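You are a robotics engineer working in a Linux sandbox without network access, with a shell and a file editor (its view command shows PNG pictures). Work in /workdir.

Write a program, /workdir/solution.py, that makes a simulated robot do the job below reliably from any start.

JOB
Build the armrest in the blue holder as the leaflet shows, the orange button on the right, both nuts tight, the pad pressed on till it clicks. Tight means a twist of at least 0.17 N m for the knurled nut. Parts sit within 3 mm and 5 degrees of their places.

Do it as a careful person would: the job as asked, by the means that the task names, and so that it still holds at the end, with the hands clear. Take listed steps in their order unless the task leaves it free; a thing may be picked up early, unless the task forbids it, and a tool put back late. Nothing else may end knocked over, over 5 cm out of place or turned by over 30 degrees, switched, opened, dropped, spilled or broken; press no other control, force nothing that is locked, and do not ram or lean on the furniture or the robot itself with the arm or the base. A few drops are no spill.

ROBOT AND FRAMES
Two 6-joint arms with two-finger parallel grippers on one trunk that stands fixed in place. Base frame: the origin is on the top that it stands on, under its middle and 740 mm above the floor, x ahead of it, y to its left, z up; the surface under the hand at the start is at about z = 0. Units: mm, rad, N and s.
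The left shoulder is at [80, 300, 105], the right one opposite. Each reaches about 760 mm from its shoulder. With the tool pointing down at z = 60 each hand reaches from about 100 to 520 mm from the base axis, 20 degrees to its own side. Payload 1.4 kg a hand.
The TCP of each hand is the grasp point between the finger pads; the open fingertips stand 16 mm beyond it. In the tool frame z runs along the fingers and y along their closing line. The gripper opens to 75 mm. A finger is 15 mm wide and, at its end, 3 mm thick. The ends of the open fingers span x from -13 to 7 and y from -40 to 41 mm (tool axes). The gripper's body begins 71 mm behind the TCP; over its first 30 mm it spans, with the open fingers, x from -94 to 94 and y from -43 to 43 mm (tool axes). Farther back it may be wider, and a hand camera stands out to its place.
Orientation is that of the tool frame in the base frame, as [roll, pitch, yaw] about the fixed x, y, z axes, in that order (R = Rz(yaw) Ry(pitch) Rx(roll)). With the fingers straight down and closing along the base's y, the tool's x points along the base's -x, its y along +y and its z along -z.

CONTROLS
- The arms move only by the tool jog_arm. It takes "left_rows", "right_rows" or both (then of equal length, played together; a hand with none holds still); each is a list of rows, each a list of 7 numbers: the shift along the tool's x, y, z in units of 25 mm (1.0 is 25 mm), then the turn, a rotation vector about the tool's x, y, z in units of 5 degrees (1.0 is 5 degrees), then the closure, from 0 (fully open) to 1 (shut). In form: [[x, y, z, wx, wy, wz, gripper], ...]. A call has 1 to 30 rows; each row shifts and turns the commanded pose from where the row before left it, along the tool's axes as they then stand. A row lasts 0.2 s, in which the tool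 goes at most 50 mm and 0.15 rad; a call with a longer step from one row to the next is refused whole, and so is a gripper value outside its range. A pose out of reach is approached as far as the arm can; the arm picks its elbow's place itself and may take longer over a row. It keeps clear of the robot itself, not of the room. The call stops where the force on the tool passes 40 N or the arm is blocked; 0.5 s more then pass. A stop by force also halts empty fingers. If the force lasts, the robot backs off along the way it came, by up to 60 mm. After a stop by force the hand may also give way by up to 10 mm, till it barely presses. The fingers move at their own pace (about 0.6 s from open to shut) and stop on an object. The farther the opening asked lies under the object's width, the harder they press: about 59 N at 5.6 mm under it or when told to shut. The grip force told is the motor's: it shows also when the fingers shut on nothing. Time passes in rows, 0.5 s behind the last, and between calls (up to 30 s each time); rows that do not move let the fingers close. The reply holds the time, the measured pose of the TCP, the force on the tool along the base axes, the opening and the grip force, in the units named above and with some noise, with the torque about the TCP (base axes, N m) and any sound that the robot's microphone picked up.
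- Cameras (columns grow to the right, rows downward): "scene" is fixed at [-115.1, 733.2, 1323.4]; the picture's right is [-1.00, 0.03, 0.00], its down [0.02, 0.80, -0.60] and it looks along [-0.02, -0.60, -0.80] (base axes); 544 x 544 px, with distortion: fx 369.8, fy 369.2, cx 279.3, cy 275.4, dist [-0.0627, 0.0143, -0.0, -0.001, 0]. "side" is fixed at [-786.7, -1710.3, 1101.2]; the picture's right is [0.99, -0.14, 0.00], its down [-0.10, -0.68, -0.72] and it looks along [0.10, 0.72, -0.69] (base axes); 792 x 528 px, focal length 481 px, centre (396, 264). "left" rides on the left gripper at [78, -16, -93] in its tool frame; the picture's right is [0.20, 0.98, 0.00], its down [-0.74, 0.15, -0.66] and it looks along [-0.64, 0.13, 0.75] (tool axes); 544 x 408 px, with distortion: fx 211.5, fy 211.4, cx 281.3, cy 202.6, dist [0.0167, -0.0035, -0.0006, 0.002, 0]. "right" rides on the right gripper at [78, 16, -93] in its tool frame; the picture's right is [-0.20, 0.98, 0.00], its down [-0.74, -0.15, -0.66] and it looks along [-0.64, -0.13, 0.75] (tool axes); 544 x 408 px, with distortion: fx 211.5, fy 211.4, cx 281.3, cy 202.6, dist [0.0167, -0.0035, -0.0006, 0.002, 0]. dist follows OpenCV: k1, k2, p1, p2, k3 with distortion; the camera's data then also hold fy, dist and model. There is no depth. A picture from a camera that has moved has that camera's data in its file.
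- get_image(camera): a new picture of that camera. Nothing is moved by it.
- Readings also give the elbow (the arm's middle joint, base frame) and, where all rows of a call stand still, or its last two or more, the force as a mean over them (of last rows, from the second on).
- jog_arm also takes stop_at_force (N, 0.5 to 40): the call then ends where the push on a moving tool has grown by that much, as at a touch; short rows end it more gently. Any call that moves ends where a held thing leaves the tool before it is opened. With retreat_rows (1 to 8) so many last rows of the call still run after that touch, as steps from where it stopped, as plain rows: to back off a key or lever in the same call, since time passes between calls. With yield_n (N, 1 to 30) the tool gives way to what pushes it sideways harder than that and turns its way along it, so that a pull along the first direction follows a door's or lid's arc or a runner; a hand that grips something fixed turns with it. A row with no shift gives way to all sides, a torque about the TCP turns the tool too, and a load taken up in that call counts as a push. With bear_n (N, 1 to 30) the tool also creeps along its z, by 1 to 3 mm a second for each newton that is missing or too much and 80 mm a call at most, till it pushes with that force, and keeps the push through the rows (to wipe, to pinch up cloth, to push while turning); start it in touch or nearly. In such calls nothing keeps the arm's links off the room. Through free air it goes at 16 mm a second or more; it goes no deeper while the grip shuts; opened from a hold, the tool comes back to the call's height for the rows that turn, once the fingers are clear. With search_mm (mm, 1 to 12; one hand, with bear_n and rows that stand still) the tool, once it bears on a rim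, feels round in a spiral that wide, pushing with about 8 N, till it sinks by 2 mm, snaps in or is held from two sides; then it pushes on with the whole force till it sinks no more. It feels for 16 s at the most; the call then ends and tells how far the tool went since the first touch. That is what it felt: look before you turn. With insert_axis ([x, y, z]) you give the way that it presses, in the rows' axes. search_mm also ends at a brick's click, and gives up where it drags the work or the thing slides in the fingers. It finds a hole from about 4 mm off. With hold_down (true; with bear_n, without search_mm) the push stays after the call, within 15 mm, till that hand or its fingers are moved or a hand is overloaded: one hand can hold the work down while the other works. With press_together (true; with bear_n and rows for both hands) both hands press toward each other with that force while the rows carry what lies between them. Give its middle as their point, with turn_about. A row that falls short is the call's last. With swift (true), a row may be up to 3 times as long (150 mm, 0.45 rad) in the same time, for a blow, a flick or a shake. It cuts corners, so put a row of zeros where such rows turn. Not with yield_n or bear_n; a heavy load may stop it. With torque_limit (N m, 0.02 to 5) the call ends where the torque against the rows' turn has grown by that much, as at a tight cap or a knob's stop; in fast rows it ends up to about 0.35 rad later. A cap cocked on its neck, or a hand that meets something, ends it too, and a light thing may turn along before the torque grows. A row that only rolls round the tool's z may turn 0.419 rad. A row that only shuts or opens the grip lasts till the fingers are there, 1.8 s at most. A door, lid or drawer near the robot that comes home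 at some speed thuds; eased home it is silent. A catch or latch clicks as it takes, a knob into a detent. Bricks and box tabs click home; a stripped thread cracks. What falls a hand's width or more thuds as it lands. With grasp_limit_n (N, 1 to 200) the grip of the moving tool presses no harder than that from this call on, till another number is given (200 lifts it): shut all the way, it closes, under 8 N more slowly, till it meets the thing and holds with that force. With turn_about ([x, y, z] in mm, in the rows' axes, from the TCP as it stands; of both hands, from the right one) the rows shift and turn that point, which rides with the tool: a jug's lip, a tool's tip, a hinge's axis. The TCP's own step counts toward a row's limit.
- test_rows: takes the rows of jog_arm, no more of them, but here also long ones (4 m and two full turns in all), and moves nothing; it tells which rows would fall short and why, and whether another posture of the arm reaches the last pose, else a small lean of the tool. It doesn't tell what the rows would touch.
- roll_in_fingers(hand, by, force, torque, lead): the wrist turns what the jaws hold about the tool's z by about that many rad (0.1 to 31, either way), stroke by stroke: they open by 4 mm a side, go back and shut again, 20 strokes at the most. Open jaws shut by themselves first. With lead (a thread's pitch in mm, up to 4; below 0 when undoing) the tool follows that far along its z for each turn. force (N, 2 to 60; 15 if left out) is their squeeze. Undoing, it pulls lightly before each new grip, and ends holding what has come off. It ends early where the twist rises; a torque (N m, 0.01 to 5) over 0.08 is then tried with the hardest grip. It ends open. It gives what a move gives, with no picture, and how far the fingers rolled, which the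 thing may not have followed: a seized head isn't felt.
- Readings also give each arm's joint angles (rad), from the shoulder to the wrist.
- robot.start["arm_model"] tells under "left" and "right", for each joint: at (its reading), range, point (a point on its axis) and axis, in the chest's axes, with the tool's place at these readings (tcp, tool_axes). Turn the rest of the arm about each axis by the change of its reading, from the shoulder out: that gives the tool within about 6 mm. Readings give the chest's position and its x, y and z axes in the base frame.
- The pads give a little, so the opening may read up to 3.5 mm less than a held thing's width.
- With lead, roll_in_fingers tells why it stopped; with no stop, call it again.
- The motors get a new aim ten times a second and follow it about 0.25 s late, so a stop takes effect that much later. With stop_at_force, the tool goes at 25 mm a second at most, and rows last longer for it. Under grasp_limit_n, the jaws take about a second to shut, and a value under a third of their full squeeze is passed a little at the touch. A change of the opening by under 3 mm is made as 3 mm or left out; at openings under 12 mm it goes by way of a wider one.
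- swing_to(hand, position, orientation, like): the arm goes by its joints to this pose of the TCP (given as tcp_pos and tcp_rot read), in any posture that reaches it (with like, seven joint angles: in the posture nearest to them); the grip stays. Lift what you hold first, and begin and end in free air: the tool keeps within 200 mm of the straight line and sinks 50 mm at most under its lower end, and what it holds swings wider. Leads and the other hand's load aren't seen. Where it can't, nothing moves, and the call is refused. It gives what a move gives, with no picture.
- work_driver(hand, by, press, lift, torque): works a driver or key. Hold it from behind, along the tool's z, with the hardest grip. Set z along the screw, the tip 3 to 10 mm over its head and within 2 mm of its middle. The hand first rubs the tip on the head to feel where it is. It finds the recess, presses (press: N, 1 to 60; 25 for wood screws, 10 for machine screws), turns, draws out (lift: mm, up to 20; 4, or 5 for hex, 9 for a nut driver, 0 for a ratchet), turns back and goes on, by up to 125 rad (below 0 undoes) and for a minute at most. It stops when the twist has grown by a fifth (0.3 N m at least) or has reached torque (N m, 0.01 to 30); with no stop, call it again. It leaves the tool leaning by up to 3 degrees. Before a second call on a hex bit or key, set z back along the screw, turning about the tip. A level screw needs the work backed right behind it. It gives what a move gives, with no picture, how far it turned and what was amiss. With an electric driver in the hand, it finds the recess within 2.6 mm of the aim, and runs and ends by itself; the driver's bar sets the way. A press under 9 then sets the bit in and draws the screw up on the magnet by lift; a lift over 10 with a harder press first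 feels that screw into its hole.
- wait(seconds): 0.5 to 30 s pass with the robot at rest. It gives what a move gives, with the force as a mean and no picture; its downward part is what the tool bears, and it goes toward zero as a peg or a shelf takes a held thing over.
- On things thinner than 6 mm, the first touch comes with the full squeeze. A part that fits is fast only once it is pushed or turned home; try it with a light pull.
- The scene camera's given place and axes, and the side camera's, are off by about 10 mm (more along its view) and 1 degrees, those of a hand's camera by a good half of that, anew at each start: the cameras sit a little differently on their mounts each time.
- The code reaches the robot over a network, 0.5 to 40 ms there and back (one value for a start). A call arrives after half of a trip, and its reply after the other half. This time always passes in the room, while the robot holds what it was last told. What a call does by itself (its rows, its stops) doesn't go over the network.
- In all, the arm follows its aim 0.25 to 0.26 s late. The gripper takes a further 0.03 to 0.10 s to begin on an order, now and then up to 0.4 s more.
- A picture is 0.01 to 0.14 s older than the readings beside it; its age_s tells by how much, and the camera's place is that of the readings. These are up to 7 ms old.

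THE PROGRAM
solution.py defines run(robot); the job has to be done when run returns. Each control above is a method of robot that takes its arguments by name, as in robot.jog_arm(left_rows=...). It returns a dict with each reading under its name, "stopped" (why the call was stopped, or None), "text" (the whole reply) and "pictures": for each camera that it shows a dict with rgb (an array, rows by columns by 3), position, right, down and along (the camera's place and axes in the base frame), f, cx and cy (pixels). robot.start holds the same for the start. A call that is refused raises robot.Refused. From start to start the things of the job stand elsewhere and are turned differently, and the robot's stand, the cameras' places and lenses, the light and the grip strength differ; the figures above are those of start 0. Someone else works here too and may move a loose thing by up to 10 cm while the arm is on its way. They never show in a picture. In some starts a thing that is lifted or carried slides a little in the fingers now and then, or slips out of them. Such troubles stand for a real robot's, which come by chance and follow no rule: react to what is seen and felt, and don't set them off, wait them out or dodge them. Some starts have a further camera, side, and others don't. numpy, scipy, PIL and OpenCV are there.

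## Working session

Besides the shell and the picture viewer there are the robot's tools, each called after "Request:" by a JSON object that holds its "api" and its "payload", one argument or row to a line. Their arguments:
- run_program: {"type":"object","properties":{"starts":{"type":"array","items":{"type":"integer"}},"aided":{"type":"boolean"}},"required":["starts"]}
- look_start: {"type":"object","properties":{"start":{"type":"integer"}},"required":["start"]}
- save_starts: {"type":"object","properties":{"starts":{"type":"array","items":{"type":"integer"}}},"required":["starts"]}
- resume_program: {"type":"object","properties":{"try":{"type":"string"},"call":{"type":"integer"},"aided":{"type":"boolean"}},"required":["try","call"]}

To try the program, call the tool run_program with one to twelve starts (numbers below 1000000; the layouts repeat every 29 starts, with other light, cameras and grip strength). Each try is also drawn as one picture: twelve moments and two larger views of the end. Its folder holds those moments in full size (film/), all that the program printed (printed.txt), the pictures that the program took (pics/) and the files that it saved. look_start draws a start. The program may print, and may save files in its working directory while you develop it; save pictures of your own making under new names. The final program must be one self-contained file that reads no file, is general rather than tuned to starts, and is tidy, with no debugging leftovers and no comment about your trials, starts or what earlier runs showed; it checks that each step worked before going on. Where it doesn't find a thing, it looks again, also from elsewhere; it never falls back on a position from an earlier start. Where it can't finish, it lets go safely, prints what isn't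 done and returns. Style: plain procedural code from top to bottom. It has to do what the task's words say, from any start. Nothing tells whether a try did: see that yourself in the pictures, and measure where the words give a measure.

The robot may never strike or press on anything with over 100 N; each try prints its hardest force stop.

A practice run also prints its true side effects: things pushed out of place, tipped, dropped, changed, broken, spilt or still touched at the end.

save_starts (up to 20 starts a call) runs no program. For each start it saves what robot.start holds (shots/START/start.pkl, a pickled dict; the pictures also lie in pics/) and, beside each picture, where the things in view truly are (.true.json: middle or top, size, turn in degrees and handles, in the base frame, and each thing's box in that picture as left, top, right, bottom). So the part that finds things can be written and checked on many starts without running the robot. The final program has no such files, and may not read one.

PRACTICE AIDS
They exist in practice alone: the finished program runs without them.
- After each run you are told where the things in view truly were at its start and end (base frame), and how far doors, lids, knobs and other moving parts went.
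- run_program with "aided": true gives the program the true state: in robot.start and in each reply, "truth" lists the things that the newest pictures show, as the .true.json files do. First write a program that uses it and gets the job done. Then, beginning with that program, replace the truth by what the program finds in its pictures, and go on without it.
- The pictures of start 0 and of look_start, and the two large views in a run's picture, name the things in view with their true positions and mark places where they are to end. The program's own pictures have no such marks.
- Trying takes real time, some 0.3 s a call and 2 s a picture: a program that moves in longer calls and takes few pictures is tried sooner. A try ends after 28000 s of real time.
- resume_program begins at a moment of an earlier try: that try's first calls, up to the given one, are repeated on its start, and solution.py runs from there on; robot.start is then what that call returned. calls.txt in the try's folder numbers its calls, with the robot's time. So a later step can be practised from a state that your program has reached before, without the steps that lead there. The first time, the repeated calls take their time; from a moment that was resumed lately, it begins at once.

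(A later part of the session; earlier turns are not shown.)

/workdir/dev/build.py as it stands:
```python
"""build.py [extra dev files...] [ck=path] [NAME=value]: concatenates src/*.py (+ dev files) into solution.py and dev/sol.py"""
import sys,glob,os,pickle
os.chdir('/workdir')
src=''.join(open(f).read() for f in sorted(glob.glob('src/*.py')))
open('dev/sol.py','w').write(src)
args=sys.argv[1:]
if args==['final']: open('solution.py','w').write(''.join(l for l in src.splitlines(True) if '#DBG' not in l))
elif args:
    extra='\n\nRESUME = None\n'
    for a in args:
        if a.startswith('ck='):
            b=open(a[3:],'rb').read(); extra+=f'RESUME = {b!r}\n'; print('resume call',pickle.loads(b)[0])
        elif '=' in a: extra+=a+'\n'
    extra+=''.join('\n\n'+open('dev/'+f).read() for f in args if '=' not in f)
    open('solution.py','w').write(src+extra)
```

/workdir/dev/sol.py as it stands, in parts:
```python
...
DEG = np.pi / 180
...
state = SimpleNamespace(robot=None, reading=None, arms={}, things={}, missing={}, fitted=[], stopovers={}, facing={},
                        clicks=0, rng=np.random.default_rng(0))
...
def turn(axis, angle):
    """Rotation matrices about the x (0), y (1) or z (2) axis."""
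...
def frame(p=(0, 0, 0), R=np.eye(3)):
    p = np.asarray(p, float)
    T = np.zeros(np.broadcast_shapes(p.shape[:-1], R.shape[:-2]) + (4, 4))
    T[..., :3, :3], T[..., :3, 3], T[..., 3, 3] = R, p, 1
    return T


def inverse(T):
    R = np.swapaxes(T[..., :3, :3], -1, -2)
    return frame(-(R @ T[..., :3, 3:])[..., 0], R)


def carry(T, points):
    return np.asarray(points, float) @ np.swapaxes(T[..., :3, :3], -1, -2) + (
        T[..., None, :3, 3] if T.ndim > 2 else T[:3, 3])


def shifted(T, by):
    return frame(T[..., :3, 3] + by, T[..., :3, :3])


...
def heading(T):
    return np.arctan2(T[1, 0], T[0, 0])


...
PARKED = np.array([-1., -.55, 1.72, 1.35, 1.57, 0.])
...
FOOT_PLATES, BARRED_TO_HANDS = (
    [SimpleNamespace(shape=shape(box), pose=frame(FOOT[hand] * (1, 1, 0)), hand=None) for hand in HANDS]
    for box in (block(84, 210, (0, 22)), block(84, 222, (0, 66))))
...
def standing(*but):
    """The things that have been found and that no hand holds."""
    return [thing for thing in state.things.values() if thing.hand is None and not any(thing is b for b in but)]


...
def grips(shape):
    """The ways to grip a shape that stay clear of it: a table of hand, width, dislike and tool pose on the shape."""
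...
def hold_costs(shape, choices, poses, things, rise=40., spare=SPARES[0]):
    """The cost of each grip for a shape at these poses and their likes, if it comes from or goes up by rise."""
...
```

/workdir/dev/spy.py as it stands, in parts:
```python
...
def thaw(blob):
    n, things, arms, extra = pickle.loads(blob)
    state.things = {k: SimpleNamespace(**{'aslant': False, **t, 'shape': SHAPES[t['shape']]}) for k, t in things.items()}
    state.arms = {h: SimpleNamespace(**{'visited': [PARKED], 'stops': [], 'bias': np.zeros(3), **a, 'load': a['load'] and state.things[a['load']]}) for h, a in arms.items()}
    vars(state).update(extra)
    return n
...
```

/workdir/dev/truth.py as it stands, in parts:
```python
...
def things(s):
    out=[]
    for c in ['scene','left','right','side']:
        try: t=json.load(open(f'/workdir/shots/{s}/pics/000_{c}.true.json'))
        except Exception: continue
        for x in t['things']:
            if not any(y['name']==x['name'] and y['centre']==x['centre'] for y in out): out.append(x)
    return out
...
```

```bash
cd /workdir; cat src/f_find.py
```

```text
# ---------------------------------------------------------------- finding things

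CELL, STEP, WHOLE_TABLE = 3., 4, ((-30, 760), (-640, 640))
ON_TABLE, LOOSE = (1.5, 1.5, 1, .3, .3, 2), (2, 2, 2, 8, 8, 8)


def table_points(shot, level=0.):
    """Where the lines of sight through a coarse grid of pixels come down to the table, or to that level above it."""
    grid = np.mgrid[0:FREE_ROWS:STEP, 0:shot.size[1]:STEP][::-1].transpose(1, 2, 0) + (STEP - 1) / 2
    flat = cv2.undistortPoints(grid.reshape(-1, 1, 2), shot.lens, shot.dist)[:, 0]
    rays = np.c_[flat, np.ones(len(flat))] @ shot.pose[:3, :3].T
    lengths = np.maximum(shot.pose[2, 3] - level - 1, 0) / np.maximum(-rays[:, 2:], .05)
    return (shot.pose[:3, 3] + rays * lengths).reshape(*grid.shape[:2], 3)


def log_colours(shot):
    return np.log(cv2.GaussianBlur(shot.rgb[:FREE_ROWS].astype(np.float32), (0, 0), .6) + 12) @ OPPONENT.T


def colours_within(shot, radius):
    """The colours of those pixels whose lines of sight come down to the table that near to the robot's front."""
    return log_colours(shot)[::STEP, ::STEP][norm(table_points(shot)[..., :2] - (150, 0)) < radius]


def learn_table_colours(shots):
    """Notes how each camera shows the table: it is the commonest colour in front of the robot, dark ones aside."""
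    for hand in HANDS:
        colours = np.vstack([colours_within(shot, 400) for shot in shots if shot.hand == hand])
        colours = state.rng.choice(colours[colours[:, 0] > np.percentile(colours[:, 0], 20)], 1000)
        crowds = odds_of(colours, colours[:, None], COLOURS["table"][1]).sum(1)
        state.arms[hand].table_colour = colours[crowds.argmax()]


def colours_of(shot):
    """Each pixel's colour, as compared with the table's in the same picture."""
    if "table" not in shot.maps:
        near, table = colours_within(shot, 750), state.arms[shot.hand].table_colour
        for width in (.05, .04, .03, .03):
            weights = np.exp(-(((near - table) / (.4, width / 2, width)) ** 2).sum(1) / 2)
            table = (weights @ near + 5 * table) / (weights.sum() + 5)
        shot.maps["table"] = table.astype(np.float32)
    return log_colours(shot) - shot.maps["table"]


def odds_of(colours, mean, spread):
    return np.exp(-(((colours - np.float32(mean)) / np.float32(spread)) ** 2).sum(-1) / 2) / np.prod(spread) ** .5


def likeness(shot, kind, level):
    """Two maps: how likely each pixel shows that kind of thing, and whether nothing known hides that level there."""
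    colours = colours_of(shot)
    own, table = (odds_of(colours, *COLOURS[name]) for name in (kind, "table"))
    likely = own / (own + table + .04 / np.prod(COLOURS[kind][1]) ** .5)
    if level and SHAPES[kind].coiled:  # its colour tells it from the table alone
        likely = busy_map(shot, True)[:FREE_ROWS]
    points = table_points(shot, level)
    clear = unhidden(shot, points.reshape(-1, 3), [thing for thing in state.things.values() if not thing.shape.deck])
    clear = cv2.resize(clear.reshape(points.shape[:2]).astype(np.float32), None, fx=STEP, fy=STEP)[:FREE_ROWS]
    clear = cv2.erode(clear, np.ones((7, 7), np.uint8))
    return np.dstack([clear * likely, clear]).astype(np.float32)


def presence(views, points):
    """For rows of points, the share of the views in which they have the colour that is sought."""
    total = np.zeros(points.shape[:-1] + (2,))
    for shot, maps in views:
        pixels, seen = project(shot, points)
        nearness = 400 / np.maximum(norm(points - shot.pose[:3, 3]), 250)
        total += sample(maps, pixels) * (seen * nearness ** 2)[..., None]
    return total[..., 0] / (total[..., 1] + .7)


def probes(shape, rest):
    """Points just inside the edges of the resting shape, and points just outside them."""
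    shell = max(shape.reach / 6, 5)
    edges = state.rng.choice(len(shape.at), 6000, p=shape.length / shape.length.sum())
    points = shape.at[edges] + state.rng.normal(size=(6000, 3)) * shell * .6
    outside, heights = depth(shape.pieces, points), carry(rest, points)[:, 2]
    inner, outer = outside < -.5, (outside > shell / 3) & (heights > -1)
    if shape.shiny:  # its upright faces mirror the table
        inner &= depth(shape.pieces, points + 4 * rest[2, :3]) > 0
        outer &= abs(heights - np.median(heights[inner])) < shell
    return points[inner][:50], points[outer][:70]


def floor_under(points, *but):
    """The points straight below these on the table, or on the shelf or the fitted part that is there."""
    floor = points * (1, 1, 0)
    for shelf in standing(*but):
        top = shelf.shape.deck or shelf.name in state.fitted and FLAT_TOPS.get(shelf.name)
        if top:
            level = shelf.pose[2, 3] + top
            inside = depth(shelf.shape.pieces, carry(inverse(shelf.pose), points * (1, 1, 0) + (level - 3) * UP)) < 0
            floor[..., 2] = np.maximum(floor[..., 2], level * (inside & (points[..., 2] > level - 25)))
    return floor


def seeds(views, inner, outer, region, level):
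    """The poses in the region (x and y spans) at which the inner points, and not the outer, show the colour."""
    height, radius = np.percentile(inner[:, 2], 40), int(norm(np.vstack([inner, outer])[:, :2]).max() / CELL) + 2
    grid = np.meshgrid(*[np.arange(*span, CELL) for span in region], level, indexing="ij")
    grid = floor_under(np.stack(grid, -1)[:, :, 0])
    free = (room_to(standing() + FOOT_PLATES, grid + UP * max(height, 5), 0.) > 3) & (norm(grid[..., :2]) > 62)
    found = presence(views, grid + UP * height).astype(np.float32)
    turns, scores = turn(2, np.linspace(0, 2 * np.pi, 2 * radius, endpoint=False)), []
    for R in turns:
        pattern = np.zeros((2 * radius + 1,) * 2, np.float32)
        for points, weight in ((inner, 1), (outer, -.8)):
            np.add.at(pattern, tuple(((points @ R[:2].T / CELL).round().astype(int) + radius).T), weight / len(points))
        scores.append(cv2.filter2D(found, -1, cv2.GaussianBlur(pattern, (0, 0), .8), borderType=cv2.BORDER_CONSTANT))
    best = np.max(scores, 0) * free
    peaks = np.argwhere((best == cv2.dilate(best, np.ones((radius + 3,) * 2, np.uint8))) & (best > best.max() * .4))
    peaks = tuple(peaks[np.argsort(-best[tuple(peaks.T)])[:6]].T)
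    return frame(grid[peaks], turns[np.array([score[peaks] for score in scores]).argmax(0)])


def new_thing(name, pose, aslant=False):
    return SimpleNamespace(name=name, shape=SHAPES[KINDS.get(name, name)], pose=pose, aslant=aslant, hand=None,
                           spread=LOOSE, merit=0.)


def half_turned(shape, pose, axis=2):
    return pose @ frame(shape.middle, turn(axis, np.pi)) @ frame(-shape.middle)


def level_or_aslant(shots, thing):
    """The thing as it is, or else aslant, as on the edge of another, if the pictures bear that out much better."""
    best = thing
    for _ in range(2):
        other = new_thing(thing.name, best.pose, aslant=True)
        comb(shots[:7], other, (5, 5, 6, 7, 7, 3))
        fit(shots, [other], [np.multiply(LOOSE, 2)], reaches=(4, 3), drift=(.01, .01))
        settle(shots, other)
        if other.support > max(best.support, thing.support + .14):
            best = other
    return best


def candidates(views, name, region, level, rest):
    """The likely poses of the named thing in the region, resting that way, as things with a merit."""
    shape, found = SHAPES[KINDS[name]], []
    inner, outer = probes(shape, rest)
    for seed in seeds(views, carry(rest, inner), carry(rest, outer), region, level):
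        near = [view for view in views if project(view[0], carry(seed @ rest, inner))[1].mean() > .4]
        near = sorted(near, key=lambda view: norm((view[0].pose - seed)[:3, 3]))[:10]
        shots = [shot for shot, _ in near]

        def contrast(poses):
            return presence(near, carry(poses, inner)).mean(1) - .8 * presence(near, carry(poses, outer)).mean(1)

        pose, colour = evolve(seed @ frame(R=turn(2, np.arange(50) * np.pi / 25)) @ rest, shape.middle,
                              (shape.reach / 4, shape.reach / 4, 3, 0, 0, 25), [contrast] * 3)
        if colour < .2 or np.median(room_to(standing(), carry(pose, inner), 0., -np.inf)) < 1:
            continue
        if found and colour < .6 * max(thing.colour for thing in found):
            continue
        for flip in range(1 + (shape.spins == 1)):
            thing = new_thing(name, half_turned(shape, pose) if flip else pose)
            comb(shots[:7], thing, (2 + shape.reach / 8, 2 + shape.reach / 8, 2.5, .3, .3, 9))
            fit(shots, [thing], [(5, 5, 4, 1, 1, 6)], reaches=(4, 3), drift=(.01, .01))
            settle(shots, thing)
            if state.missing[name] is not None and shape.reach > 30 and .25 < thing.support < .65:
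                thing = level_or_aslant(shots, thing)
            sunk = room_to(standing(), carry(thing.pose, inner), 0., -np.inf).min() < -2
            thing.merit = thing.support * colour * (1 if rest[2, 2] == 1 else .85) * (.3 if sunk else 1)
            thing.colour = colour
            found.append(thing)
    return found


def stand(thing):
    """Stands the thing on what is under it, if it is near one of its ways to rest and is not known to lie aslant."""
    shape = thing.shape
    rest = shape.rests[rest_like(shape, thing.pose)]
    floor, lowest = floor_under(carry(thing.pose, shape.middle), thing), carry(thing.pose, shape.corners)[:, 2].min()
    thing.spread = LOOSE
    level = not thing.aslant and lean_of(shape, rest) @ lean_of(shape, thing.pose) > np.cos(14 * DEG)
    if level and abs(lowest - floor[2]) < 9:
        likes = spun(shape, thing.pose)[:, :3, :3] @ rest[:3, :3].T
        R = likes[likes[:, 2, 2].argmax()]
        thing.pose, thing.spread = frame(floor, turn(2, heading(R))) @ rest, ON_TABLE


def adjust(shots, thing):
    """Fits a resting thing, and the cameras' places, to the pictures and notes how well they support it."""
    stand(thing)
    close = [shot for shot in shots if norm(carry(thing.pose, thing.shape.middle) - shot.pose[:3, 3]) < 220]
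    for shot in close:
        align(shot, [thing])
    fit(shots, [thing], [np.multiply(thing.spread, (2, 2, 1.5, 1, 1, 2))], reaches=(4, 3, 2, 2),
        drift=(.5 + 1.5 * len(close) / max(len(shots), 1), .1))
    thing.support = support(shots, thing)[0]


def settle(shots, thing):
    """Adjusts the thing and puts the cameras back where they were."""
    drifts = [(stance, stance.drift) for shot in shots for stance in shot.stances.values()]
    adjust(shots, thing)
    for stance, drift in drifts:
        stance.drift = drift
    for shot in shots:
        place_shot(shot)


def lean_of(shape, pose):
    """Which way is up in the shape's axes, as far as it matters for a shape that looks the same when spun."""
    up = pose[2, :3]
    return up if shape.spins == 1 else np.r_[abs(up[:2]), up[2]] if shape.spins == 2 else np.r_[norm(up[:2]), up[2]]


def rest_like(shape, pose):
    """The number of that way to rest which is nearest to the pose."""
    return np.argmax([lean_of(shape, rest) @ lean_of(shape, pose) for rest in shape.rests])


def remember(thing):
    """Counts the thing as found. A nut's faces look alike: on its rim, its top is taken to face as it did before."""
    top = thing.pose[:3, 2]
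    if KINDS[thing.name] == "nut" and top[2] < .5 and top @ state.facing.get(thing.name, top) < 0:
        thing.pose = half_turned(thing.shape, thing.pose, axis=0)
    state.things[thing.name] = thing
    state.missing.pop(thing.name, None)


def forget(thing, places):
    """Counts the thing as missing; it is likely to be near those places."""
    del state.things[thing.name]
    state.missing[thing.name], state.facing[thing.name] = np.array(places), thing.pose[:3, 2]


def find(shots, name, region=WHOLE_TABLE, level=0., least=.45, sure=.67):
    """Seeks a missing thing in the pictures, until it is sure: upright, in its other ways to rest, upright again."""
    views, shape, found = [(shot, likeness(shot, KINDS[name], level)) for shot in shots], SHAPES[KINDS[name]], []
    for rest in shape.rests + shape.leans + shape.rests[:1] * (1 if shape.rests[1:] else 3):
        found = sorted(found + candidates(views, name, region, level, rest), key=lambda thing: -thing.merit)
        if found and found[0].support > sure and found[0].merit > .35 * sure:
            break
    report(name, found)  #DBG
    least *= .65 if level and shape.coiled else 1
    if found and found[0].support > least and found[0].merit > .32 * least:
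        remember(found[0])
    return name in state.things


def crossings(ties):
    """The points in space at which the rays to common features meet."""
    points = [np.zeros((0, 3))]
    for first, second, a, b in ties:
        meet = abs(ray_misses(first, second, a, b)[0]) < 1
        a, b, base = a @ first.pose[:3, :3].T, b @ second.pose[:3, :3].T, second.pose[:3, 3] - first.pose[:3, 3]
        normal = np.cross(a, b)
        length = (np.cross(base, b) * normal).sum(1) / (normal ** 2).sum(1)
        good = meet & (norm(normal) > .15) & (length > 0) & (length < 900)
        points.append(first.pose[:3, 3] + a[good] * length[good, None])
    return np.vstack(points)


def find_leaflet(shots, ties):
    """Finds the leaning sheet that most of the common features lie on."""
    points = crossings(ties)
    points = points[(points[:, 2] > 15) & (points[:, 2] < 265)]
    axes = turn(2, np.arange(-90, 91) * DEG)
    ahead, aside, up = np.moveaxis(points @ axes, -1, 0)
    front = ahead - up * 158 / 265
    votes = np.array([np.convolve(np.histogram(row, 400, (200, 1000))[0], np.ones(4), "same") for row in front])
    if votes.max() < 40:
        return
    best, step = np.unravel_index(votes.argmax(), votes.shape)
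    middle = np.percentile(aside[best][abs(front[best] - 200 - 2 * step) < 5], (1, 99)).mean()
    leaflet = new_thing("leaflet", frame(axes[best] @ (200 + 2 * step + 96, middle, 0), axes[best]))
    comb(shots, leaflet, (22, 22, 3, .3, .3, .7))
    settle(shots, leaflet)
    remember(leaflet)
```

```bash
cd /workdir; ls runs/057_start205 runs/049_start176; cat runs/057_start205/*.txt | grep -i -E "spring" | tail -5; grep -n -i "spring" runs/049_start176/log.txt | head -40; sed -n 1,34p src/d_arm.py; cat dev/sv.py
```

```text
runs/049_start176:
calls.txt
ck_bracket.pkl
ck_bracket_held.pkl
ck_button.pkl
ck_button_held.pkl
ck_column.pkl
ck_column_held.pkl
ck_cover.pkl
ck_cover_held.pkl
ck_first_nut.pkl
ck_first_nut_held.pkl
ck_first_nut_loose.pkl
ck_pad.pkl
ck_pad_held.pkl
ck_pad_loose.pkl
ck_second_nut.pkl
ck_second_nut_held.pkl
ck_second_nut_loose.pkl
ck_sleeve.pkl
ck_sleeve_held.pkl
ck_spring.pkl
ck_spring_held.pkl
ck_survey.pkl
film
film.png
find_305_but.pkl
find_345_spr.pkl
find_351_spr.pkl
find_374_spr.pkl
find_456_fir.pkl
find_613_sec.pkl
find_634_sec.pkl
lags.pkl
log.pkl
log.txt
pics
printed.txt
shots.pkl
solution.py

runs/057_start205:
calls.txt
film
film.png
pics
printed.txt
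solution.py
Trying again: the spring is not where it was.
Trying again: no hand can take the spring to its seat.
Trying again: no hand can take the spring to its seat.
Trying again: no hand can take the spring to its seat.
Stopped because the spring could not be fitted. Not done: spring, cover, first nut, second nut, pad.
102:  spring     168  | [362 -51   6] y12 t0 c0.44 s0.47 m0.21 | [364 -51   5] y92 t90 c0.43 s0.54 m0.20 | [362 -51   6] y-173 t0 c0.40 s0.49 m0.19
103:  inspect spring right 3 [361.87 -50.9    6.08] 0 False 0.47
104:Trying again: no hand can take the spring to its seat.
105:  spring     179  | [366 -49   5] y87 t90 c0.50 s0.47 m0.20 | [363 -48   6] y-76 t0 c0.48 s0.39 m0.18 | [362 -48   6] y80 t0 c0.49 s0.34 m0.16
106:  inspect spring right 3 [366.3 -49.3   4.7] 90 False 0.47
107:move spring left 15.8 11.5 [296.43 338.93   5.4 ] [-0.  1.  0.]
108:  pick spring [ 0.69 58.58] [-1.   -0.46  0.27  0.   -0.   -0.26] 354
109:  pick spring [ 0.65 67.29] [-3.17 -0.64  0.49 -0.    0.01 -0.33] 356
114:  spring     188  | [290 346   5] y-9 t90 c0.60 s0.65 m0.33 | [290 345   6] y-24 t0 c0.65 s0.45 m0.29 | [290 345   6] y-78 t0 c0.64 s0.44 m0.28
115:  inspect spring left 3 [289.9  345.77   4.94] 90 False 0.65
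116:move spring left 6.8 10.8 None [-1.  0.  0.]
117:  pick spring [ 0.77 61.97] [-0.22 -1.89  0.47 -0.    0.    0.05] 377
118:  pick spring [ 0.89 71.48] [-0.09 -2.54  0.77 -0.02  0.    0.15] 379
121:== checkpoint spring_held call 383 t 710.6 cpu 191
123:  guide spring [  2.1  -0.4 -19.9   0.7  -0.4   0.2] [[0.58, 0.85], [0.93, 0.89]] 390
124:  guide spring [  1.1   0.3 -11.6  -0.1  -0.5  -0.4] [[0.28, 0.85], [0.95, 0.89]] 393
125:  guide spring [ 0.5 -0.6 -3.4  0.1 -0.6 -0.5] [[0.63, 0.19], [0.91, 0.9]] 396
126:  guide spring [ 0.2 -0.3 -0.1  0.5 -0.2 -0.2] [[0.72, 0.02], [0.89, 0.94]] 399
127:  seated spring [-0.2  -0.11 -0.  ] [ 0.82 99.27]
129:  seated spring [-0.1   0.27  0.08] [  0.53 229.72]
131:== checkpoint spring call 411 t 760.1 cpu 196


# ---------------------------------------------------------------- the robot's own body

FULL_OPENING, CAMERA_PLACE = 75., np.array([77.5, 16.05, -93.4])
FINGER_LEVELS = ((15.6, (-6.7, 5), (0, 2.9)), (-11.6, (-30.4, 5.4), (.9, 7.4)), (-38, (-54.6, 5.5), (2.6, 18.3)),
                 (-54, (-92, 6), (3, 26)))
FINGER = [np.vstack([oblong(x, y, z) for z, x, y in pair]) for pair in zip(FINGER_LEVELS, FINGER_LEVELS[1:])]
FINGERS = {side: shape(*[piece * (1, side, 1) for piece in FINGER], spacing=3, edges_above=-34) for side in (1, -1)}
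FINGER_BALLS = np.array([(x, thick / 2, z, thick / 2) for z, back, thick in (
    (14.2, -8, 3), (9, -12.5, 4), (2, -18.5, 5.2), (-7, -26.5, 6.8), (-18, -36, 10), (-30, -47, 15), (-43, -68, 21))
    for x in np.linspace(back + thick / 2, 5.4 - thick / 2, 3 + (z < 0))])
BODY_BALLS = np.array([(x, y, -72, 18) for x in (-80, -57, -33, -10) for y in (-32, -11, 11, 32)]
                      + [(-44, 0, z, 38) for z in (-110, -140, -170)]
                      + [(x, 0, -122 + x / 6, 14) for x in (0, 22, 44, 66)], float)
# Spheres round the links: the joint before, the distances along the link and towards its back, and the radius.
UPPER_ARM_RADIUS = 50.
LINK_BALLS = np.array([(3, 37, 0, 40), (3, 74, 0, 38), (3, 74, 42, 36), (3, 74, 68, 38), (3, 35, 38, 32)]
                      + [(2, 252 - 40 * i, 9.8 * i, 40) for i in range(6)] + [(2, 20, 35, 46)]
                      + [(1, 44 * i, 0, UPPER_ARM_RADIUS) for i in range(1, 7)])
SURE_RADIUS, LOW_THINGS = 230., 16.
BEARINGS = turn(2, np.arange(-60, 61, 10) * DEG)[..., 0].T
PARKED = np.array([-1., -.55, 1.72, 1.35, 1.57, 0.])
WRIST_OFF_AXIS = 65.  # any nearer to the first joint's axis, and the tool's pose no longer tells where the elbow is
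MAST = np.vstack([(0, 0, 0, 60), np.linspace((0, 0, 40, 32), (0, 0, 160, 32), 4),
                  np.linspace((-14, 0, 100, 32), (-164, 0, 518, 32), 11),
                  (-162, 0, 580, 45), (-162, 0, 650, 45), (-89, 0, 588, 45)])
FIXTURES = [np.array([[*FOOT[hand][:2], z, 62] for z in (0, 50, 100)]) for hand in HANDS] + [MAST]
FOOT_PLATES, BARRED_TO_HANDS = (
    [SimpleNamespace(shape=shape(box), pose=frame(FOOT[hand] * (1, 1, 0)), hand=None) for hand in HANDS]
    for box in (block(84, 210, (0, 22)), block(84, 222, (0, 66))))


def hand_balls(hand, opening):
import sys, glob, os
exec(open('sol.py').read()); exec(open('lib.py').read()); exec(open('spy.py').read())
from mont import mont
def load(run, name='shots.pkl'):
    blob, shots = pickle.load(open(f'../runs/{run}/{name}', 'rb')); thaw(blob)
    state.missing = {n: state.missing.get(n) for n in KINDS if n not in state.things}
    shots = [SimpleNamespace(**s) for s in shots]
    for s in shots: s.tones = tones_of(s.rgb); s.maps = {}; place_shot(s)
    return shots
if __name__ == '__main__':
    shots = load(sys.argv[1])
    mont([s.rgb[:300, :, ::-1][::-1, ::-1] for s in shots[int(sys.argv[2])::2]][:12], 3, '../view/a.png', list(range(int(sys.argv[2]), 26, 2)))
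def aligned(run):
    if os.path.exists(f'../runs/{run}/aligned.pkl'): return load(run, 'aligned.pkl')
    shots = load(run); ties = common_features(shots)
    fit(shots, [], [], reaches=(30, 30, 20, 20, 14, 10, 7, 5, 3, 2, 2), ties=ties)
    pickle.dump((freeze(), [{k: v for k, v in vars(s).items() if k not in ('tones', 'maps')} for s in shots]), open(f'../runs/{run}/aligned.pkl', 'wb'))
    return shots
```

```bash
cd /workdir; export OPENBLAS_NUM_THREADS=1; python dev/build.py; cd dev; cat > t_205.py <<'E'
from feas import *
thaw(open('../runs/049_start176/ck_button.pkl','rb').read())
state.stopovers={}
for a in state.arms.values(): a.q=PARKED
state.table = ConvexHull(np.vstack([carry(t.pose, t.shape.corners) for t in standing(state.things["wall"]) + FOOT_PLATES])[:, :2]).equations
h=state.things['holder']; print(h.pose.round(2), heading(h.pose)/DEG)
t=state.things['spring']; print(t.pose.round(2), carry(t.pose,t.shape.middle))
for n,o in state.things.items(): print(n, o.pose[:3,3].round(), round(heading(o.pose)/DEG))
shape=t.shape; choices=grips(shape); now=standing(t)
for p in ((366,-49),(364,-47),(361,-45)):
  for yaw in (80,90,100):
    pose=frame((*p,0),turn(2,yaw*DEG))@shape.rests[1]
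    pose=shifted(pose,np.r_[np.array(p)-carry(pose,shape.middle)[:2],0])
    print(p,yaw,'axis',pose[:3,2].round(2),'local',carry(inverse(h.pose),carry(pose,shape.middle)).round(1))
    for spare in (18,12,6,4):
        c=hold_costs(shape,choices,pose,now,spare=spare).min(0)
        print('   ',spare,[(choices[i]['hand'][0],float(choices[i]['width']),round(float(c[i]),1)) for i in np.argsort(c)[:5] if np.isfinite(c[i])])
E
python t_205.py
```

```text
[[   1.      0.01    0.    276.39]
 [  -0.01    1.      0.   -103.57]
 [  -0.     -0.      1.      0.35]
 [   0.      0.      0.      1.  ]] -0.7954525784958083
[[  0.05   0.    -1.   369.47]
 [ -1.     0.    -0.05 -49.39]
 [  0.     1.     0.     5.37]
 [  0.     0.     0.     1.  ]] [363.73 -49.66   5.37]
leaflet [ 592. -411.    2.] -4
holder [ 276. -104.    0.] -1
pad [ 410. -393.   -0.] 84
wall [ 701. -413.    2.] -1
column [ 277. -102.  100.] -91
cover [435.  48.  -0.] -107
board [ 201. -213.   -0.] 89
stand [351. 243.  -0.] -53
bracket [ 277. -103.   12.] -1
sleeve [ 277. -103.   60.] 89
first nut [ 225. -415.   -0.] -71
second nut [ 189. -311.    8.] -143
spring [369. -49.   5.] -87
button [ 277. -149.  179.] 164
(366, -49) 80 axis [ 0.98 -0.17  0.  ] local [88.8 55.8  5.5]
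    18 [('l', 11.5, 33.8), ('l', 11.5, 35.0)]
    12 [('l', 11.5, 2.5), ('l', 11.5, 32.9), ('l', 11.5, 34.3)]
    6 [('l', 11.5, 1.8), ('l', 11.5, 2.4), ('l', 11.5, 2.4), ('r', 11.5, 35.0)]
    4 [('l', 11.5, 1.7), ('l', 11.5, 1.7), ('l', 11.5, 1.9), ('l', 11.5, 34.2), ('r', 11.5, 34.2)]
(366, -49) 90 axis [ 1. -0.  0.] local [88.8 55.8  5.5]
    18 [('l', 11.5, 1.6), ('l', 11.5, 2.2), ('l', 11.5, 2.6), ('r', 11.5, 33.8), ('r', 11.5, 34.8)]
    12 [('l', 11.5, 1.6), ('l', 11.5, 1.6), ('r', 11.5, 2.2), ('l', 11.5, 2.6), ('r', 11.5, 2.7)]
    6 [('l', 11.5, 1.2), ('l', 11.5, 1.3), ('l', 11.5, 1.3), ('r', 11.5, 1.9), ('r', 11.5, 1.9)]
    4 [('l', 11.5, 1.2), ('l', 11.5, 1.3), ('l', 11.5, 1.3), ('r', 11.5, 1.9), ('r', 11.5, 1.9)]
(366, -49) 100 axis [0.98 0.17 0.  ] local [88.8 55.8  5.5]
    18 [('l', 11.5, 2.5), ('l', 11.5, 33.6), ('l', 11.5, 35.4)]
    12 [('l', 11.5, 1.4), ('l', 11.5, 2.0), ('l', 11.5, 2.1)]
    6 [('l', 11.5, 1.4), ('l', 11.5, 2.0), ('l', 11.5, 2.1), ('l', 11.5, 33.6), ('r', 11.5, 35.0)]
    4 [('l', 11.5, 1.4), ('l', 11.5, 2.0), ('l', 11.5, 2.1), ('l', 11.5, 33.6), ('l', 11.5, 34.2)]
(364, -47) 80 axis [ 0.98 -0.17  0.  ] local [86.8 57.8  5.5]
    18 [('l', 11.5, 1.4), ('l', 11.5, 1.7), ('l', 11.5, 2.5), ('l', 11.5, 33.4), ('r', 11.5, 34.5)]
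    12 [('l', 11.5, 1.3), ('l', 11.5, 1.7), ('l', 11.5, 2.3), ('r', 11.5, 2.4), ('r', 11.5, 2.6)]
    6 [('l', 11.5, 1.3), ('l', 11.5, 1.3), ('l', 11.5, 1.3), ('r', 11.5, 1.7), ('r', 11.5, 1.7)]
    4 [('l', 11.5, 1.2), ('l', 11.5, 1.3), ('l', 11.5, 1.3), ('r', 11.5, 1.6), ('r', 11.5, 1.7)]
(364, -47) 90 axis [ 1. -0.  0.] local [86.8 57.8  5.5]
    18 [('r', 11.5, 1.8), ('r', 11.5, 1.8), ('l', 11.5, 1.8), ('r', 11.5, 2.0), ('r', 11.5, 2.4)]
    12 [('l', 11.5, 1.3), ('l', 11.5, 1.3), ('r', 11.5, 1.4), ('r', 11.5, 1.5), ('r', 11.5, 1.5)]
    6 [('r', 11.5, 1.2), ('l', 11.5, 1.2), ('l', 11.5, 1.3), ('l', 11.5, 1.3), ('r', 11.5, 1.3)]
    4 [('r', 11.5, 1.2), ('l', 11.5, 1.2), ('l', 11.5, 1.3), ('l', 11.5, 1.3), ('r', 11.5, 1.3)]
(364, -47) 100 axis [0.98 0.17 0.  ] local [86.8 57.8  5.5]
    18 [('l', 11.5, 1.8), ('l', 11.5, 2.0), ('l', 11.5, 2.5), ('r', 11.5, 3.2), ('r', 11.5, 33.1)]
    12 [('l', 11.5, 1.5), ('l', 11.5, 1.5), ('l', 11.5, 1.6), ('r', 11.5, 2.0), ('r', 11.5, 2.1)]
    6 [('l', 11.5, 1.5), ('l', 11.5, 1.5), ('l', 11.5, 1.6), ('r', 11.5, 1.7), ('r', 11.5, 1.8)]
    4 [('l', 11.5, 1.5), ('l', 11.5, 1.5), ('l', 11.5, 1.6), ('r', 11.5, 1.6), ('r', 11.5, 1.7)]
(361, -45) 80 axis [ 0.98 -0.17  0.  ] local [83.8 59.7  5.5]
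    18 []
    12 [('l', 11.5, 1.3), ('l', 11.5, 1.3), ('l', 11.5, 1.4), ('r', 11.5, 1.5), ('r', 11.5, 1.5)]
    6 [('r', 11.5, 1.2), ('l', 11.5, 1.3), ('r', 11.5, 1.3), ('l', 11.5, 1.3), ('l', 11.5, 1.3)]
    4 [('r', 11.5, 1.2), ('l', 11.5, 1.2), ('r', 11.5, 1.3), ('l', 11.5, 1.3), ('l', 11.5, 1.3)]
(361, -45) 90 axis [ 1. -0.  0.] local [83.8 59.7  5.5]
    18 []
    12 [('r', 11.5, 1.2), ('r', 11.5, 1.2), ('l', 11.5, 1.4), ('r', 11.5, 1.4), ('l', 11.5, 1.7)]
    6 [('r', 11.5, 1.1), ('r', 11.5, 1.1), ('r', 11.5, 1.1), ('r', 11.5, 1.1), ('r', 11.5, 1.1)]
    4 [('r', 11.5, 1.1), ('r', 11.5, 1.1), ('r', 11.5, 1.1), ('r', 11.5, 1.1), ('r', 11.5, 1.1)]
(361, -45) 100 axis [0.98 0.17 0.  ] local [83.8 59.7  5.5]
    18 []
    12 [('r', 11.5, 1.5), ('r', 11.5, 1.5), ('l', 11.5, 1.6), ('r', 11.5, 1.7), ('l', 11.5, 1.8)]
    6 [('r', 11.5, 1.3), ('r', 11.5, 1.3), ('r', 11.5, 1.4), ('r', 11.5, 1.5), ('r', 11.5, 1.5)]
    4 [('r', 11.5, 1.2), ('r', 11.5, 1.3), ('r', 11.5, 1.3), ('r', 11.5, 1.5), ('r', 11.5, 1.5)]
```

```bash
cd /workdir; grep -h -E "^  spring +[0-9]+ +\|" runs/04[5-9]_*/log.txt runs/05*/log.txt | grep t90 | cut -c1-200 | head -70; grep -n "def support" -A32 src/e_see.py; grep -n "def busy_map" -A16 src/e_see.py; grep -n "coiled" src/*.py
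```

```text
  spring     155  | [ 143 -115    6] y-45 t0 c0.66 s0.75 m0.49 | [ 143 -115    6] y-94 t0 c0.66 s0.73 m0.49 | [ 143 -115    5] y-89 t90 c0.64 s0.52 m0.28
  spring     158  | [278 108   6] y-89 t0 c0.72 s0.70 m0.51 | [278 109   6] y-104 t0 c0.66 s0.69 m0.45 | [278 109   5] y111 t90 c0.65 s0.47 m0.26
  spring     189  | [ 208 -172    6] y-37 t0 c0.69 s0.81 m0.56 | [ 208 -171    6] y99 t0 c0.68 s0.81 m0.55 | [ 208 -173    5] y-2 t90 c0.61 s0.53 m0.27
  spring     199  | [ 207 -180    6] y-165 t0 c0.61 s0.82 m0.50 | [ 207 -179    6] y-123 t0 c0.61 s0.81 m0.50 | [ 209 -180    5] y44 t90 c0.60 s0.46 m0.23
  spring     190  | [272 -94   6] y-177 t0 c0.64 s0.66 m0.42 | [273 -94   6] y-71 t0 c0.64 s0.65 m0.42 | [272 -96   5] y-176 t90 c0.63 s0.49 m0.26
  spring     143  | [ 309 -209   14] y131 t0 c0.67 s0.66 m0.45 | [ 309 -209   14] y-139 t0 c0.67 s0.66 m0.44 | [ 310 -210   13] y-169 t90 c0.66 s0.46 m0.26
  spring     187  | [335  63  18] y34 t0 c0.35 s0.33 m0.11 | [338  61   6] y72 t1L c0.38 s0.81 m0.09 | [335  64  18] y66 t90 c0.35 s0.29 m0.09
  spring     219  | [336 -62  18] y87 t0 c0.37 s0.28 m0.10 | [336 -61  18] y-79 t0 c0.35 s0.28 m0.10 | [336 -63  17] y-45 t90 c0.34 s0.21 m0.06
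  spring     239  | [ 204 -602    5] y5 t90 c0.30 s0.19 m0.05 | [ 177 -602    5] y92 t90 c0.35 s0.14 m0.04 | [ 176 -605    6] y25 t0 c0.34 s0.12 m0.04
  spring     261  | [372 638  15] y-180 t91L c0.26 s0.11 m0.02 | [377 635   5] y3 t90 c0.25 s0.10 m0.02 | [ 180 -604    5] y-80 t90 c0.33 s0.05 m0.01
  spring     234  | [372 116   6] y100 t0 c0.70 s0.64 m0.44 | [372 115   5] y-160 t0 c0.68 s0.64 m0.44 | [371 117   6] y-136 t90 c0.68 s0.36 m0.21
  spring     236  | [ 358 -200    6] y-29 t0 c0.66 s0.60 m0.40 | [ 357 -201    6] y-136 t0 c0.64 s0.60 m0.38 | [ 359 -200    6] y25 t90 c0.65 s0.47 m0.26
  spring     245  | [ 413 -355    6] y169 t0 c0.70 s0.72 m0.50 | [ 413 -355    6] y-83 t0 c0.67 s0.72 m0.48 | [ 413 -353    5] y168 t90 c0.68 s0.60 m0.35
  spring     7  | [271 -50 216] y-73 t0 c0.56 s0.44 m0.25 | [271 -50 216] y92 t0 c0.54 s0.45 m0.24 | [271 -50 215] y-6 t90 c0.55 s0.37 m0.17
  spring     30  | [340 -59   5] y-18 t0 c0.31 s0.34 m0.03 | [343  58   6] y-152 t0 c0.32 s0.26 m0.02 | [344  55   5] y13 t90 c0.27 s0.29 m0.02
  spring     126  | [ 328 -639    5] y-179 t90 c0.21 s0.05 m0.01 | [598 637   6] y-10 t0 c0.21 s0.03 m0.01 | [599 640   6] y-37 t0 c0.23 s0.02 m0.01
  spring     5  | [271 -50 216] y-57 t0 c0.57 s0.45 m0.26 | [271 -50 216] y101 t0 c0.55 s0.46 m0.25 | [271 -50 215] y-4 t90 c0.58 s0.34 m0.17
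  spring     7  | [272 -50 216] y156 t0 c0.49 s0.30 m0.15 | [272 -50 216] y63 t0 c0.48 s0.31 m0.15 | [269 -50 215] y-170 t90 c0.48 s0.27 m0.11
  spring     199  | [487 148   6] y102 t0 c0.69 s0.82 m0.56 | [486 148   6] y-58 t0 c0.66 s0.82 m0.54 | [487 148   5] y-168 t90 c0.65 s0.55 m0.30
  spring     147  | [148  83   6] y-44 t0 c0.65 s0.78 m0.51 | [148  83   6] y101 t0 c0.64 s0.77 m0.50 | [148  83   5] y-117 t90 c0.63 s0.47 m0.25
  spring     191  | [282  75 207] y-5 t90 c0.74 s0.71 m0.45 | [282  75 207] y-156 t0 c0.70 s0.50 m0.35
  spring     193  | [281  75 207] y174 t90 c0.74 s0.76 m0.48 | [281  76 207] y89 t0 c0.74 s0.50 m0.37 | [282  76 207] y103 t0 c0.76 s0.36 m0.27
  spring     201  | [281  74 207] y171 t90 c0.73 s0.64 m0.40 | [280  73 207] y129 t0 c0.70 s0.38 m0.27 | [281  73 207] y-150 t0 c0.71 s0.35 m0.25
  spring     210  | [282  75 207] y175 t90 c0.74 s0.60 m0.38 | [282  74 207] y84 t0 c0.74 s0.46 m0.34 | [282  75 207] y54 t0 c0.71 s0.44 m0.32
  spring     218  | [280  75 207] y174 t90 c0.72 s0.67 m0.41 | [280  76 207] y133 t0 c0.73 s0.46 m0.34 | [280  76 207] y149 t0 c0.69 s0.42 m0.29
  spring     226  | [281  74 207] y173 t90 c0.75 s0.65 m0.41 | [281  75 207] y131 t0 c0.74 s0.54 m0.40 | [282  75 207] y149 t0 c0.71 s0.54 m0.38
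  spring     233  | [279  75 207] y-6 t90 c0.77 s0.74 m0.49 | [280  75 207] y107 t0 c0.79 s0.49 m0.38 | [280  75 207] y17 t0 c0.73 s0.49 m0.36
  spring     242  | [280  75 206] y-4 t90 c0.71 s0.77 m0.47 | [280  75 207] y-5 t0 c0.75 s0.51 m0.38 | [280  75 207] y104 t0 c0.76 s0.50 m0.38
  spring     251  | [281  75 207] y174 t90 c0.70 s0.74 m0.44 | [280  76 207] y14 t0 c0.71 s0.41 m0.29 | [280  76 207] y75 t0 c0.70 s0.42 m0.29
  spring     260  | [279  75 207] y-4 t90 c0.73 s0.73 m0.46 | [279  76 207] y-91 t0 c0.72 s0.56 m0.41 | [279  76 207] y-14 t0 c0.72 s0.56 m0.40
  spring     270  | [281  75 207] y175 t90 c0.74 s0.76 m0.48 | [281  74 207] y94 t0 c0.76 s0.53 m0.41 | [281  78 207] y-64 t0 c0.74 s0.54 m0.40
  spring     280  | [280  74 207] y-5 t90 c0.70 s0.76 m0.45 | [280  75 207] y-47 t0 c0.75 s0.52 m0.39 | [280  74 207] y41 t0 c0.75 s0.52 m0.39
  spring     289  | [280  77 207] y-6 t90 c0.71 s0.75 m0.46 | [280  75 207] y-141 t0 c0.72 s0.45 m0.32 | [280  75 207] y97 t0 c0.73 s0.37 m0.27
  spring     315  | [149 -52   6] y35 t0 c0.62 s0.55 m0.34 | [149 -52   6] y91 t0 c0.58 s0.53 m0.31 | [148 -51   5] y-90 t90 c0.56 s0.35 m0.17
  spring     197  | [ 388 -284    5] y178 t0 c0.66 s0.80 m0.53 | [ 388 -284    5] y38 t0 c0.66 s0.79 m0.52 | [ 387 -285    5] y-178 t90 c0.66 s0.59 m0.33
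  spring     200  | [217  28   6] y151 t0 c0.68 s0.66 m0.45 | [217  28   6] y142 t0 c0.67 s0.66 m0.44 | [218  27   5] y-27 t90 c0.62 s0.43 m0.23
  spring     208  | [ 185 -200    6] y175 t0 c0.68 s0.78 m0.53 | [ 185 -200    6] y-40 t0 c0.68 s0.78 m0.53 | [ 186 -200    6] y24 t90 c0.66 s0.51 m0.28
  spring     147  | [222 -23   6] y-41 t0 c0.65 s0.81 m0.53 | [222 -23   6] y67 t0 c0.63 s0.81 m0.52 | [223 -21   5] y-30 t90 c0.64 s0.50 m0.27
  spring     144  | [463 -59   6] y149 t0 c0.62 s0.79 m0.49 | [463 -59   6] y-32 t0 c0.61 s0.79 m0.48 | [462 -59   5] y11 t90 c0.59 s0.57 m0.29
  spring     193  | [442 -90   6] y60 t0 c0.66 s0.70 m0.46 | [442 -89   6] y132 t0 c0.64 s0.70 m0.45 | [443 -89   5] y152 t90 c0.58 s0.36 m0.18
  spring     213  | [292 215   6] y149 t0 c0.59 s0.76 m0.45 | [292 215   6] y-11 t0 c0.58 s0.76 m0.44 | [291 214   5] y88 t90 c0.58 s0.51 m0.25
  spring     153  | [150  85   5] y-154 t0 c0.67 s0.84 m0.56 | [150  85   5] y-163 t0 c0.65 s0.85 m0.55 | [150  86   5] y-122 t90 c0.64 s0.46 m0.25
  spring     142  | [ 308 -209   14] y171 t0 c0.61 s0.71 m0.43 | [ 308 -209   14] y151 t0 c0.59 s0.70 m0.42 | [ 308 -210   13] y147 t90 c0.55 s0.46 m0.22
  spring     161  | [218  27   6] y97 t0 c0.62 s0.67 m0.42 | [218  27   6] y-30 t0 c0.60 s0.67 m0.40 | [218  27   6] y-62 t90 c0.65 s0.46 m0.25
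  spring     166  | [231  23   6] y-101 t0 c0.66 s0.74 m0.49 | [231  23   6] y-157 t0 c0.65 s0.74 m0.48 | [231  23   6] y-154 t90 c0.65 s0.64 m0.35
  spring     154  | [268 105   6] y-32 t0 c0.66 s0.66 m0.44 | [268 105   6] y-158 t0 c0.65 s0.65 m0.42 | [268 105   5] y155 t90 c0.68 s0.43 m0.25
  spring     168  | [362 -51   6] y12 t0 c0.44 s0.47 m0.21 | [364 -51   5] y92 t90 c0.43 s0.54 m0.20 | [362 -51   6] y-173 t0 c0.40 s0.49 m0.19
  spring     179  | [366 -49   5] y87 t90 c0.50 s0.47 m0.20 | [363 -48   6] y-76 t0 c0.48 s0.39 m0.18 | [362 -48   6] y80 t0 c0.49 s0.34 m0.16
  spring     188  | [290 346   5] y-9 t90 c0.60 s0.65 m0.33 | [290 345   6] y-24 t0 c0.65 s0.45 m0.29 | [290 345   6] y-78 t0 c0.64 s0.44 m0.28
  spring     233  | [ -1 -79  -4] y-116 t1L c0.38 s0.21 m0.08 | [334  41  15] y-109 t90 c0.29 s0.32 m0.08 | [332  42   6] y70 t0L c0.33 s0.76 m0.07
  spring     327  | [333  42   5] y-164 t0L c0.37 s0.72 m0.08 | [333  42   5] y-86 t1L c0.36 s0.72 m0.08 | [ -5 -82   6] y137 t90 c0.30 s0.12 m0.03
  spring     408  | [333  42  18] y-141 t0 c0.29 s0.28 m0.08 | [336  43  18] y-60 t90 c0.25 s0.21 m0.05 | [333  42   4] y98 t0L c0.26 s0.38 m0.03
  spring     221  | [ 392 -285    5] y41 t0 c0.70 s0.73 m0.51 | [ 392 -285    5] y-111 t0 c0.69 s0.73 m0.51 | [ 391 -285    5] y20 t90 c0.70 s0.43 m0.26
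  spring     224  | [ 204 -172    6] y123 t0 c0.70 s0.70 m0.49 | [ 204 -172    6] y166 t0 c0.69 s0.70 m0.49 | [ 204 -172    6] y87 t90 c0.66 s0.39 m0.22
  spring     203  | [369 117   6] y-151 t0 c0.66 s0.76 m0.50 | [369 117   6] y-98 t0 c0.64 s0.76 m0.49 | [370 118   5] y-1 t90 c0.64 s0.59 m0.32
  spring     188  | [ 357 -201    5] y45 t0 c0.68 s0.71 m0.48 | [ 357 -202    5] y-83 t0 c0.71 s0.65 m0.46 | [ 357 -201    5] y7 t90 c0.61 s0.52 m0.27
  spring     209  | [ 417 -157    6] y-142 t0 c0.69 s0.63 m0.44 | [ 417 -157    6] y-139 t0 c0.67 s0.63 m0.42 | [ 417 -156    5] y-3 t90 c0.64 s0.44 m0.24
  spring     212  | [ 417 -157    5] y-46 t0 c0.66 s0.70 m0.46 | [ 417 -157    6] y171 t0 c0.63 s0.69 m0.44 | [ 417 -158    5] y26 t90 c0.63 s0.46 m0.25
  spring     174  | [231  20   6] y-8 t0 c0.67 s0.71 m0.47 | [232  20   6] y-152 t0 c0.63 s0.71 m0.45 | [231  21   5] y1 t90 c0.62 s0.47 m0.25
  spring     181  | [220 -23   6] y-73 t0 c0.68 s0.80 m0.55 | [220 -23   6] y-142 t0 c0.65 s0.80 m0.53 | [220 -23   6] y83 t90 c0.64 s0.59 m0.32
173:def support(shots, thing, holes_only=False):
174-    """The share of the thing's visible outline that the pictures bear out, and that outline's length in pixels."""
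175-    good = total = 0.
176-    for shot in shots:
177-        index, outline = visible_edges(shot, thing)
178-        outline &= thing.shape.on_rim[index] | (not holes_only)
179-        if outline.any():
180-            match = match_edges(shot, thing, index[outline], 2)
181-            good += match.size @ (match.belief * np.exp(-match.offset ** 2 / 2.5))
182-            total += match.size.sum()
183-    return good / max(total, 1e-6), total * 6
184-
185-
186-def about(point, R=np.eye(3)):
187-    """Turns a nudge about the point, given in the axes R, into a twist about the base's origin."""
188-    M = np.kron(np.eye(2), R)
189-    M[:3, 3:] = np.cross(point, R.T).T
190-    return M
191-
192-
193-def common_features(shots):
194-    """For each two pictures that show the same small features, the cameras' rays to them."""
195-    sift, features, ties = cv2.SIFT_create(700, contrastThreshold=.02), [], []
196-    for shot in shots:
197-        spots, marks = sift.detectAndCompute(cv2.cvtColor(shot.rgb[:FREE_ROWS], cv2.COLOR_RGB2GRAY), None)
198-        if len(spots) > 8:
199-            flat = cv2.undistortPoints(np.array([[spot.pt] for spot in spots]) - .25, shot.lens, shot.dist)[:, 0]
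200-            features.append((shot, unit(np.c_[flat, np.ones(len(flat))]), np.sqrt(marks / marks.sum(1, keepdims=True))))
201-    for (first, a, marks_a), (second, b, marks_b) in itertools.combinations(features, 2):
202-        unlike = 1 - marks_a @ marks_b.T
203-        best, (least, next_least) = unlike.argmin(1), np.partition(unlike, 1, 1)[:, :2].T
204-        good = (least < .55 * next_least) & (unlike.argmin(0)[best] == np.arange(len(a))) & (norm(a - b[best]) > .02)
205-        if good.sum() > 5:
129:def busy_map(shot, glinting):
130-    """Where the picture is full of fine lines, as on a coil of wire; against the table some of them glint."""
131-    if "busy" not in shot.maps:
132-        brightness = shot.tones[..., 0] + 60
133-        small, middling, large = (cv2.getStructuringElement(cv2.MORPH_ELLIPSE, (size, size)) for size in (3, 5, 7))
134-        slopes = sum((slope ** 2).sum(-1) for slope in slopes_of(shot)) / brightness ** 2
135-        ridges = cv2.morphologyEx(np.log(brightness), cv2.MORPH_TOPHAT, large) ** 2
136-        lines = cv2.erode(cv2.morphologyEx(slopes / (slopes + .035 ** 2), cv2.MORPH_CLOSE, middling), small)
137-        glints = cv2.dilate(cv2.morphologyEx(ridges / (ridges + .07 ** 2), cv2.MORPH_CLOSE, large), small)
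138-        shot.maps["busy"] = {False: lines, True: np.minimum(lines, glints)}
139-    return shot.maps["busy"][glinting]
140-
141-
142-def match_edges(shot, thing, index, reach):
143-    """Looks up to reach pixels across each edge point for the picture's edge; for very near ones, pixels are coarse."""
144-    shape, pose = thing.shape, pose_in(shot, thing)
145-    points = carry(pose, shape.at[index])
src/b_shapes.py:61:def shape(*pieces, rims=(), spacing=5., edges_above=-np.inf, tilts=(), leans=(), centre=None, coiled=False,
src/b_shapes.py:87:        centre=middle if centre is None else np.array(centre, float), coiled=coiled, shiny=shiny, deck=deck,
src/b_shapes.py:89:        n2=n2[keep], sharp=sharp[keep] & (not coiled), length=length[keep, 0], on_rim=on_rim[keep], **traits)
src/c_parts.py:40:    "spring": shape(peg(0, 0, (0, 10.8), (11.5, 10.8)), spacing=1.5, spins=ROUND, mass=.002, coiled=True,
src/e_see.py:155:    image = busy_map(shot, bool(pose[2, 3] < 20)) if shape.coiled else shot.tones
src/e_see.py:158:    if shape.coiled:
src/f_find.py:56:    if level and SHAPES[kind].coiled:  # its colour tells it from the table alone
src/f_find.py:241:    least *= .65 if level and shape.coiled else 1
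src/h_z_look.py:188:        if not find(shots, name, around(outline, 20), level_at(outline), least=.45 if shape.coiled else .52, sure=1):
src/i_handle.py:110:        if shown < (.2 if thing.shape.coiled else .48) and length > 30:
src/i_handle.py:136:    recover(shots or [take(hand)], thing, IN_HAND, SLIP, [] if thing.shape.coiled else guesses, .72)
src/i_handle.py:265:    if thing.shape.coiled and not fresh:  # its outline is so vague that fit after fit would wander off
src/i_handle.py:271:        if attempt == 2 and not thing.shape.coiled:
src/i_handle.py:276:        merit = min(worst_support(shots, [thing]) + .3 * thing.shape.coiled, worst_support(shots, assembly()) + .05)
src/i_handle.py:282:    if fresh and thing.shape.coiled:
src/i_handle.py:310:    if merit < (.3 if thing.shape.coiled else .42):
src/i_handle.py:336:    lowest, eased, stalls, leeway = np.inf, False, 0, 3. if state.arms[hand].load.shape.coiled else 6.5
src/i_handle.py:358:        if attempt and thing.shape.coiled:
src/k_job.py:152:        if in_place and (pin_is_covered(shots) if thing.shape.coiled else shown > .52):
```

```bash
cd /workdir; grep -l -E "333  42   5|338  61   6" runs/*/log.txt; for r in $(grep -l -E "333  42   5|338  61   6" runs/*/log.txt); do echo $r; grep -E "^Stopped|Done: the pad" $r; done; for l in $(seq 0 28); do echo -n "$l: "; for d in runs/05[1-7]_start*; do s=${d##*start}; if [ $((s%29)) = $l ]; then if grep -q "Done: the pad" $d/printed.txt; then echo -n "${d#runs/}+ "; else echo -n "${d#runs/}- "; fi; fi; done; echo; done
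```

```text
runs/045_start167/log.txt
runs/055_start194/log.txt
runs/045_start167/log.txt
runs/055_start194/log.txt
0: 057_start203+ 
1: 052_start175- 053_start175- 057_start204- 
2: 057_start205- 
3: 057_start206+ 
4: 057_start207+ 
5: 051_start179+ 057_start208+ 
6: 051_start180- 057_start209+ 
7: 051_start181+ 057_start210+ 
8: 051_start182+ 057_start211+ 
9: 051_start183+ 057_start212+ 
10: 051_start184+ 
11: 051_start185+ 
12: 051_start186+ 
13: 051_start187- 
14: 051_start188+ 
15: 054_start189+ 
16: 054_start190+ 
17: 054_start191+ 
18: 054_start192- 055_start192- 056_start192- 
19: 054_start193+ 
20: 054_start194- 055_start194- 056_start194- 
21: 054_start195- 056_start195- 
22: 054_start196+ 
23: 054_start197- 056_start197- 
24: 054_start198- 055_start198- 056_start198- 
25: 054_start199+ 
26: 054_start200+ 
27: 056_start201- 
28: 056_start202- 
```

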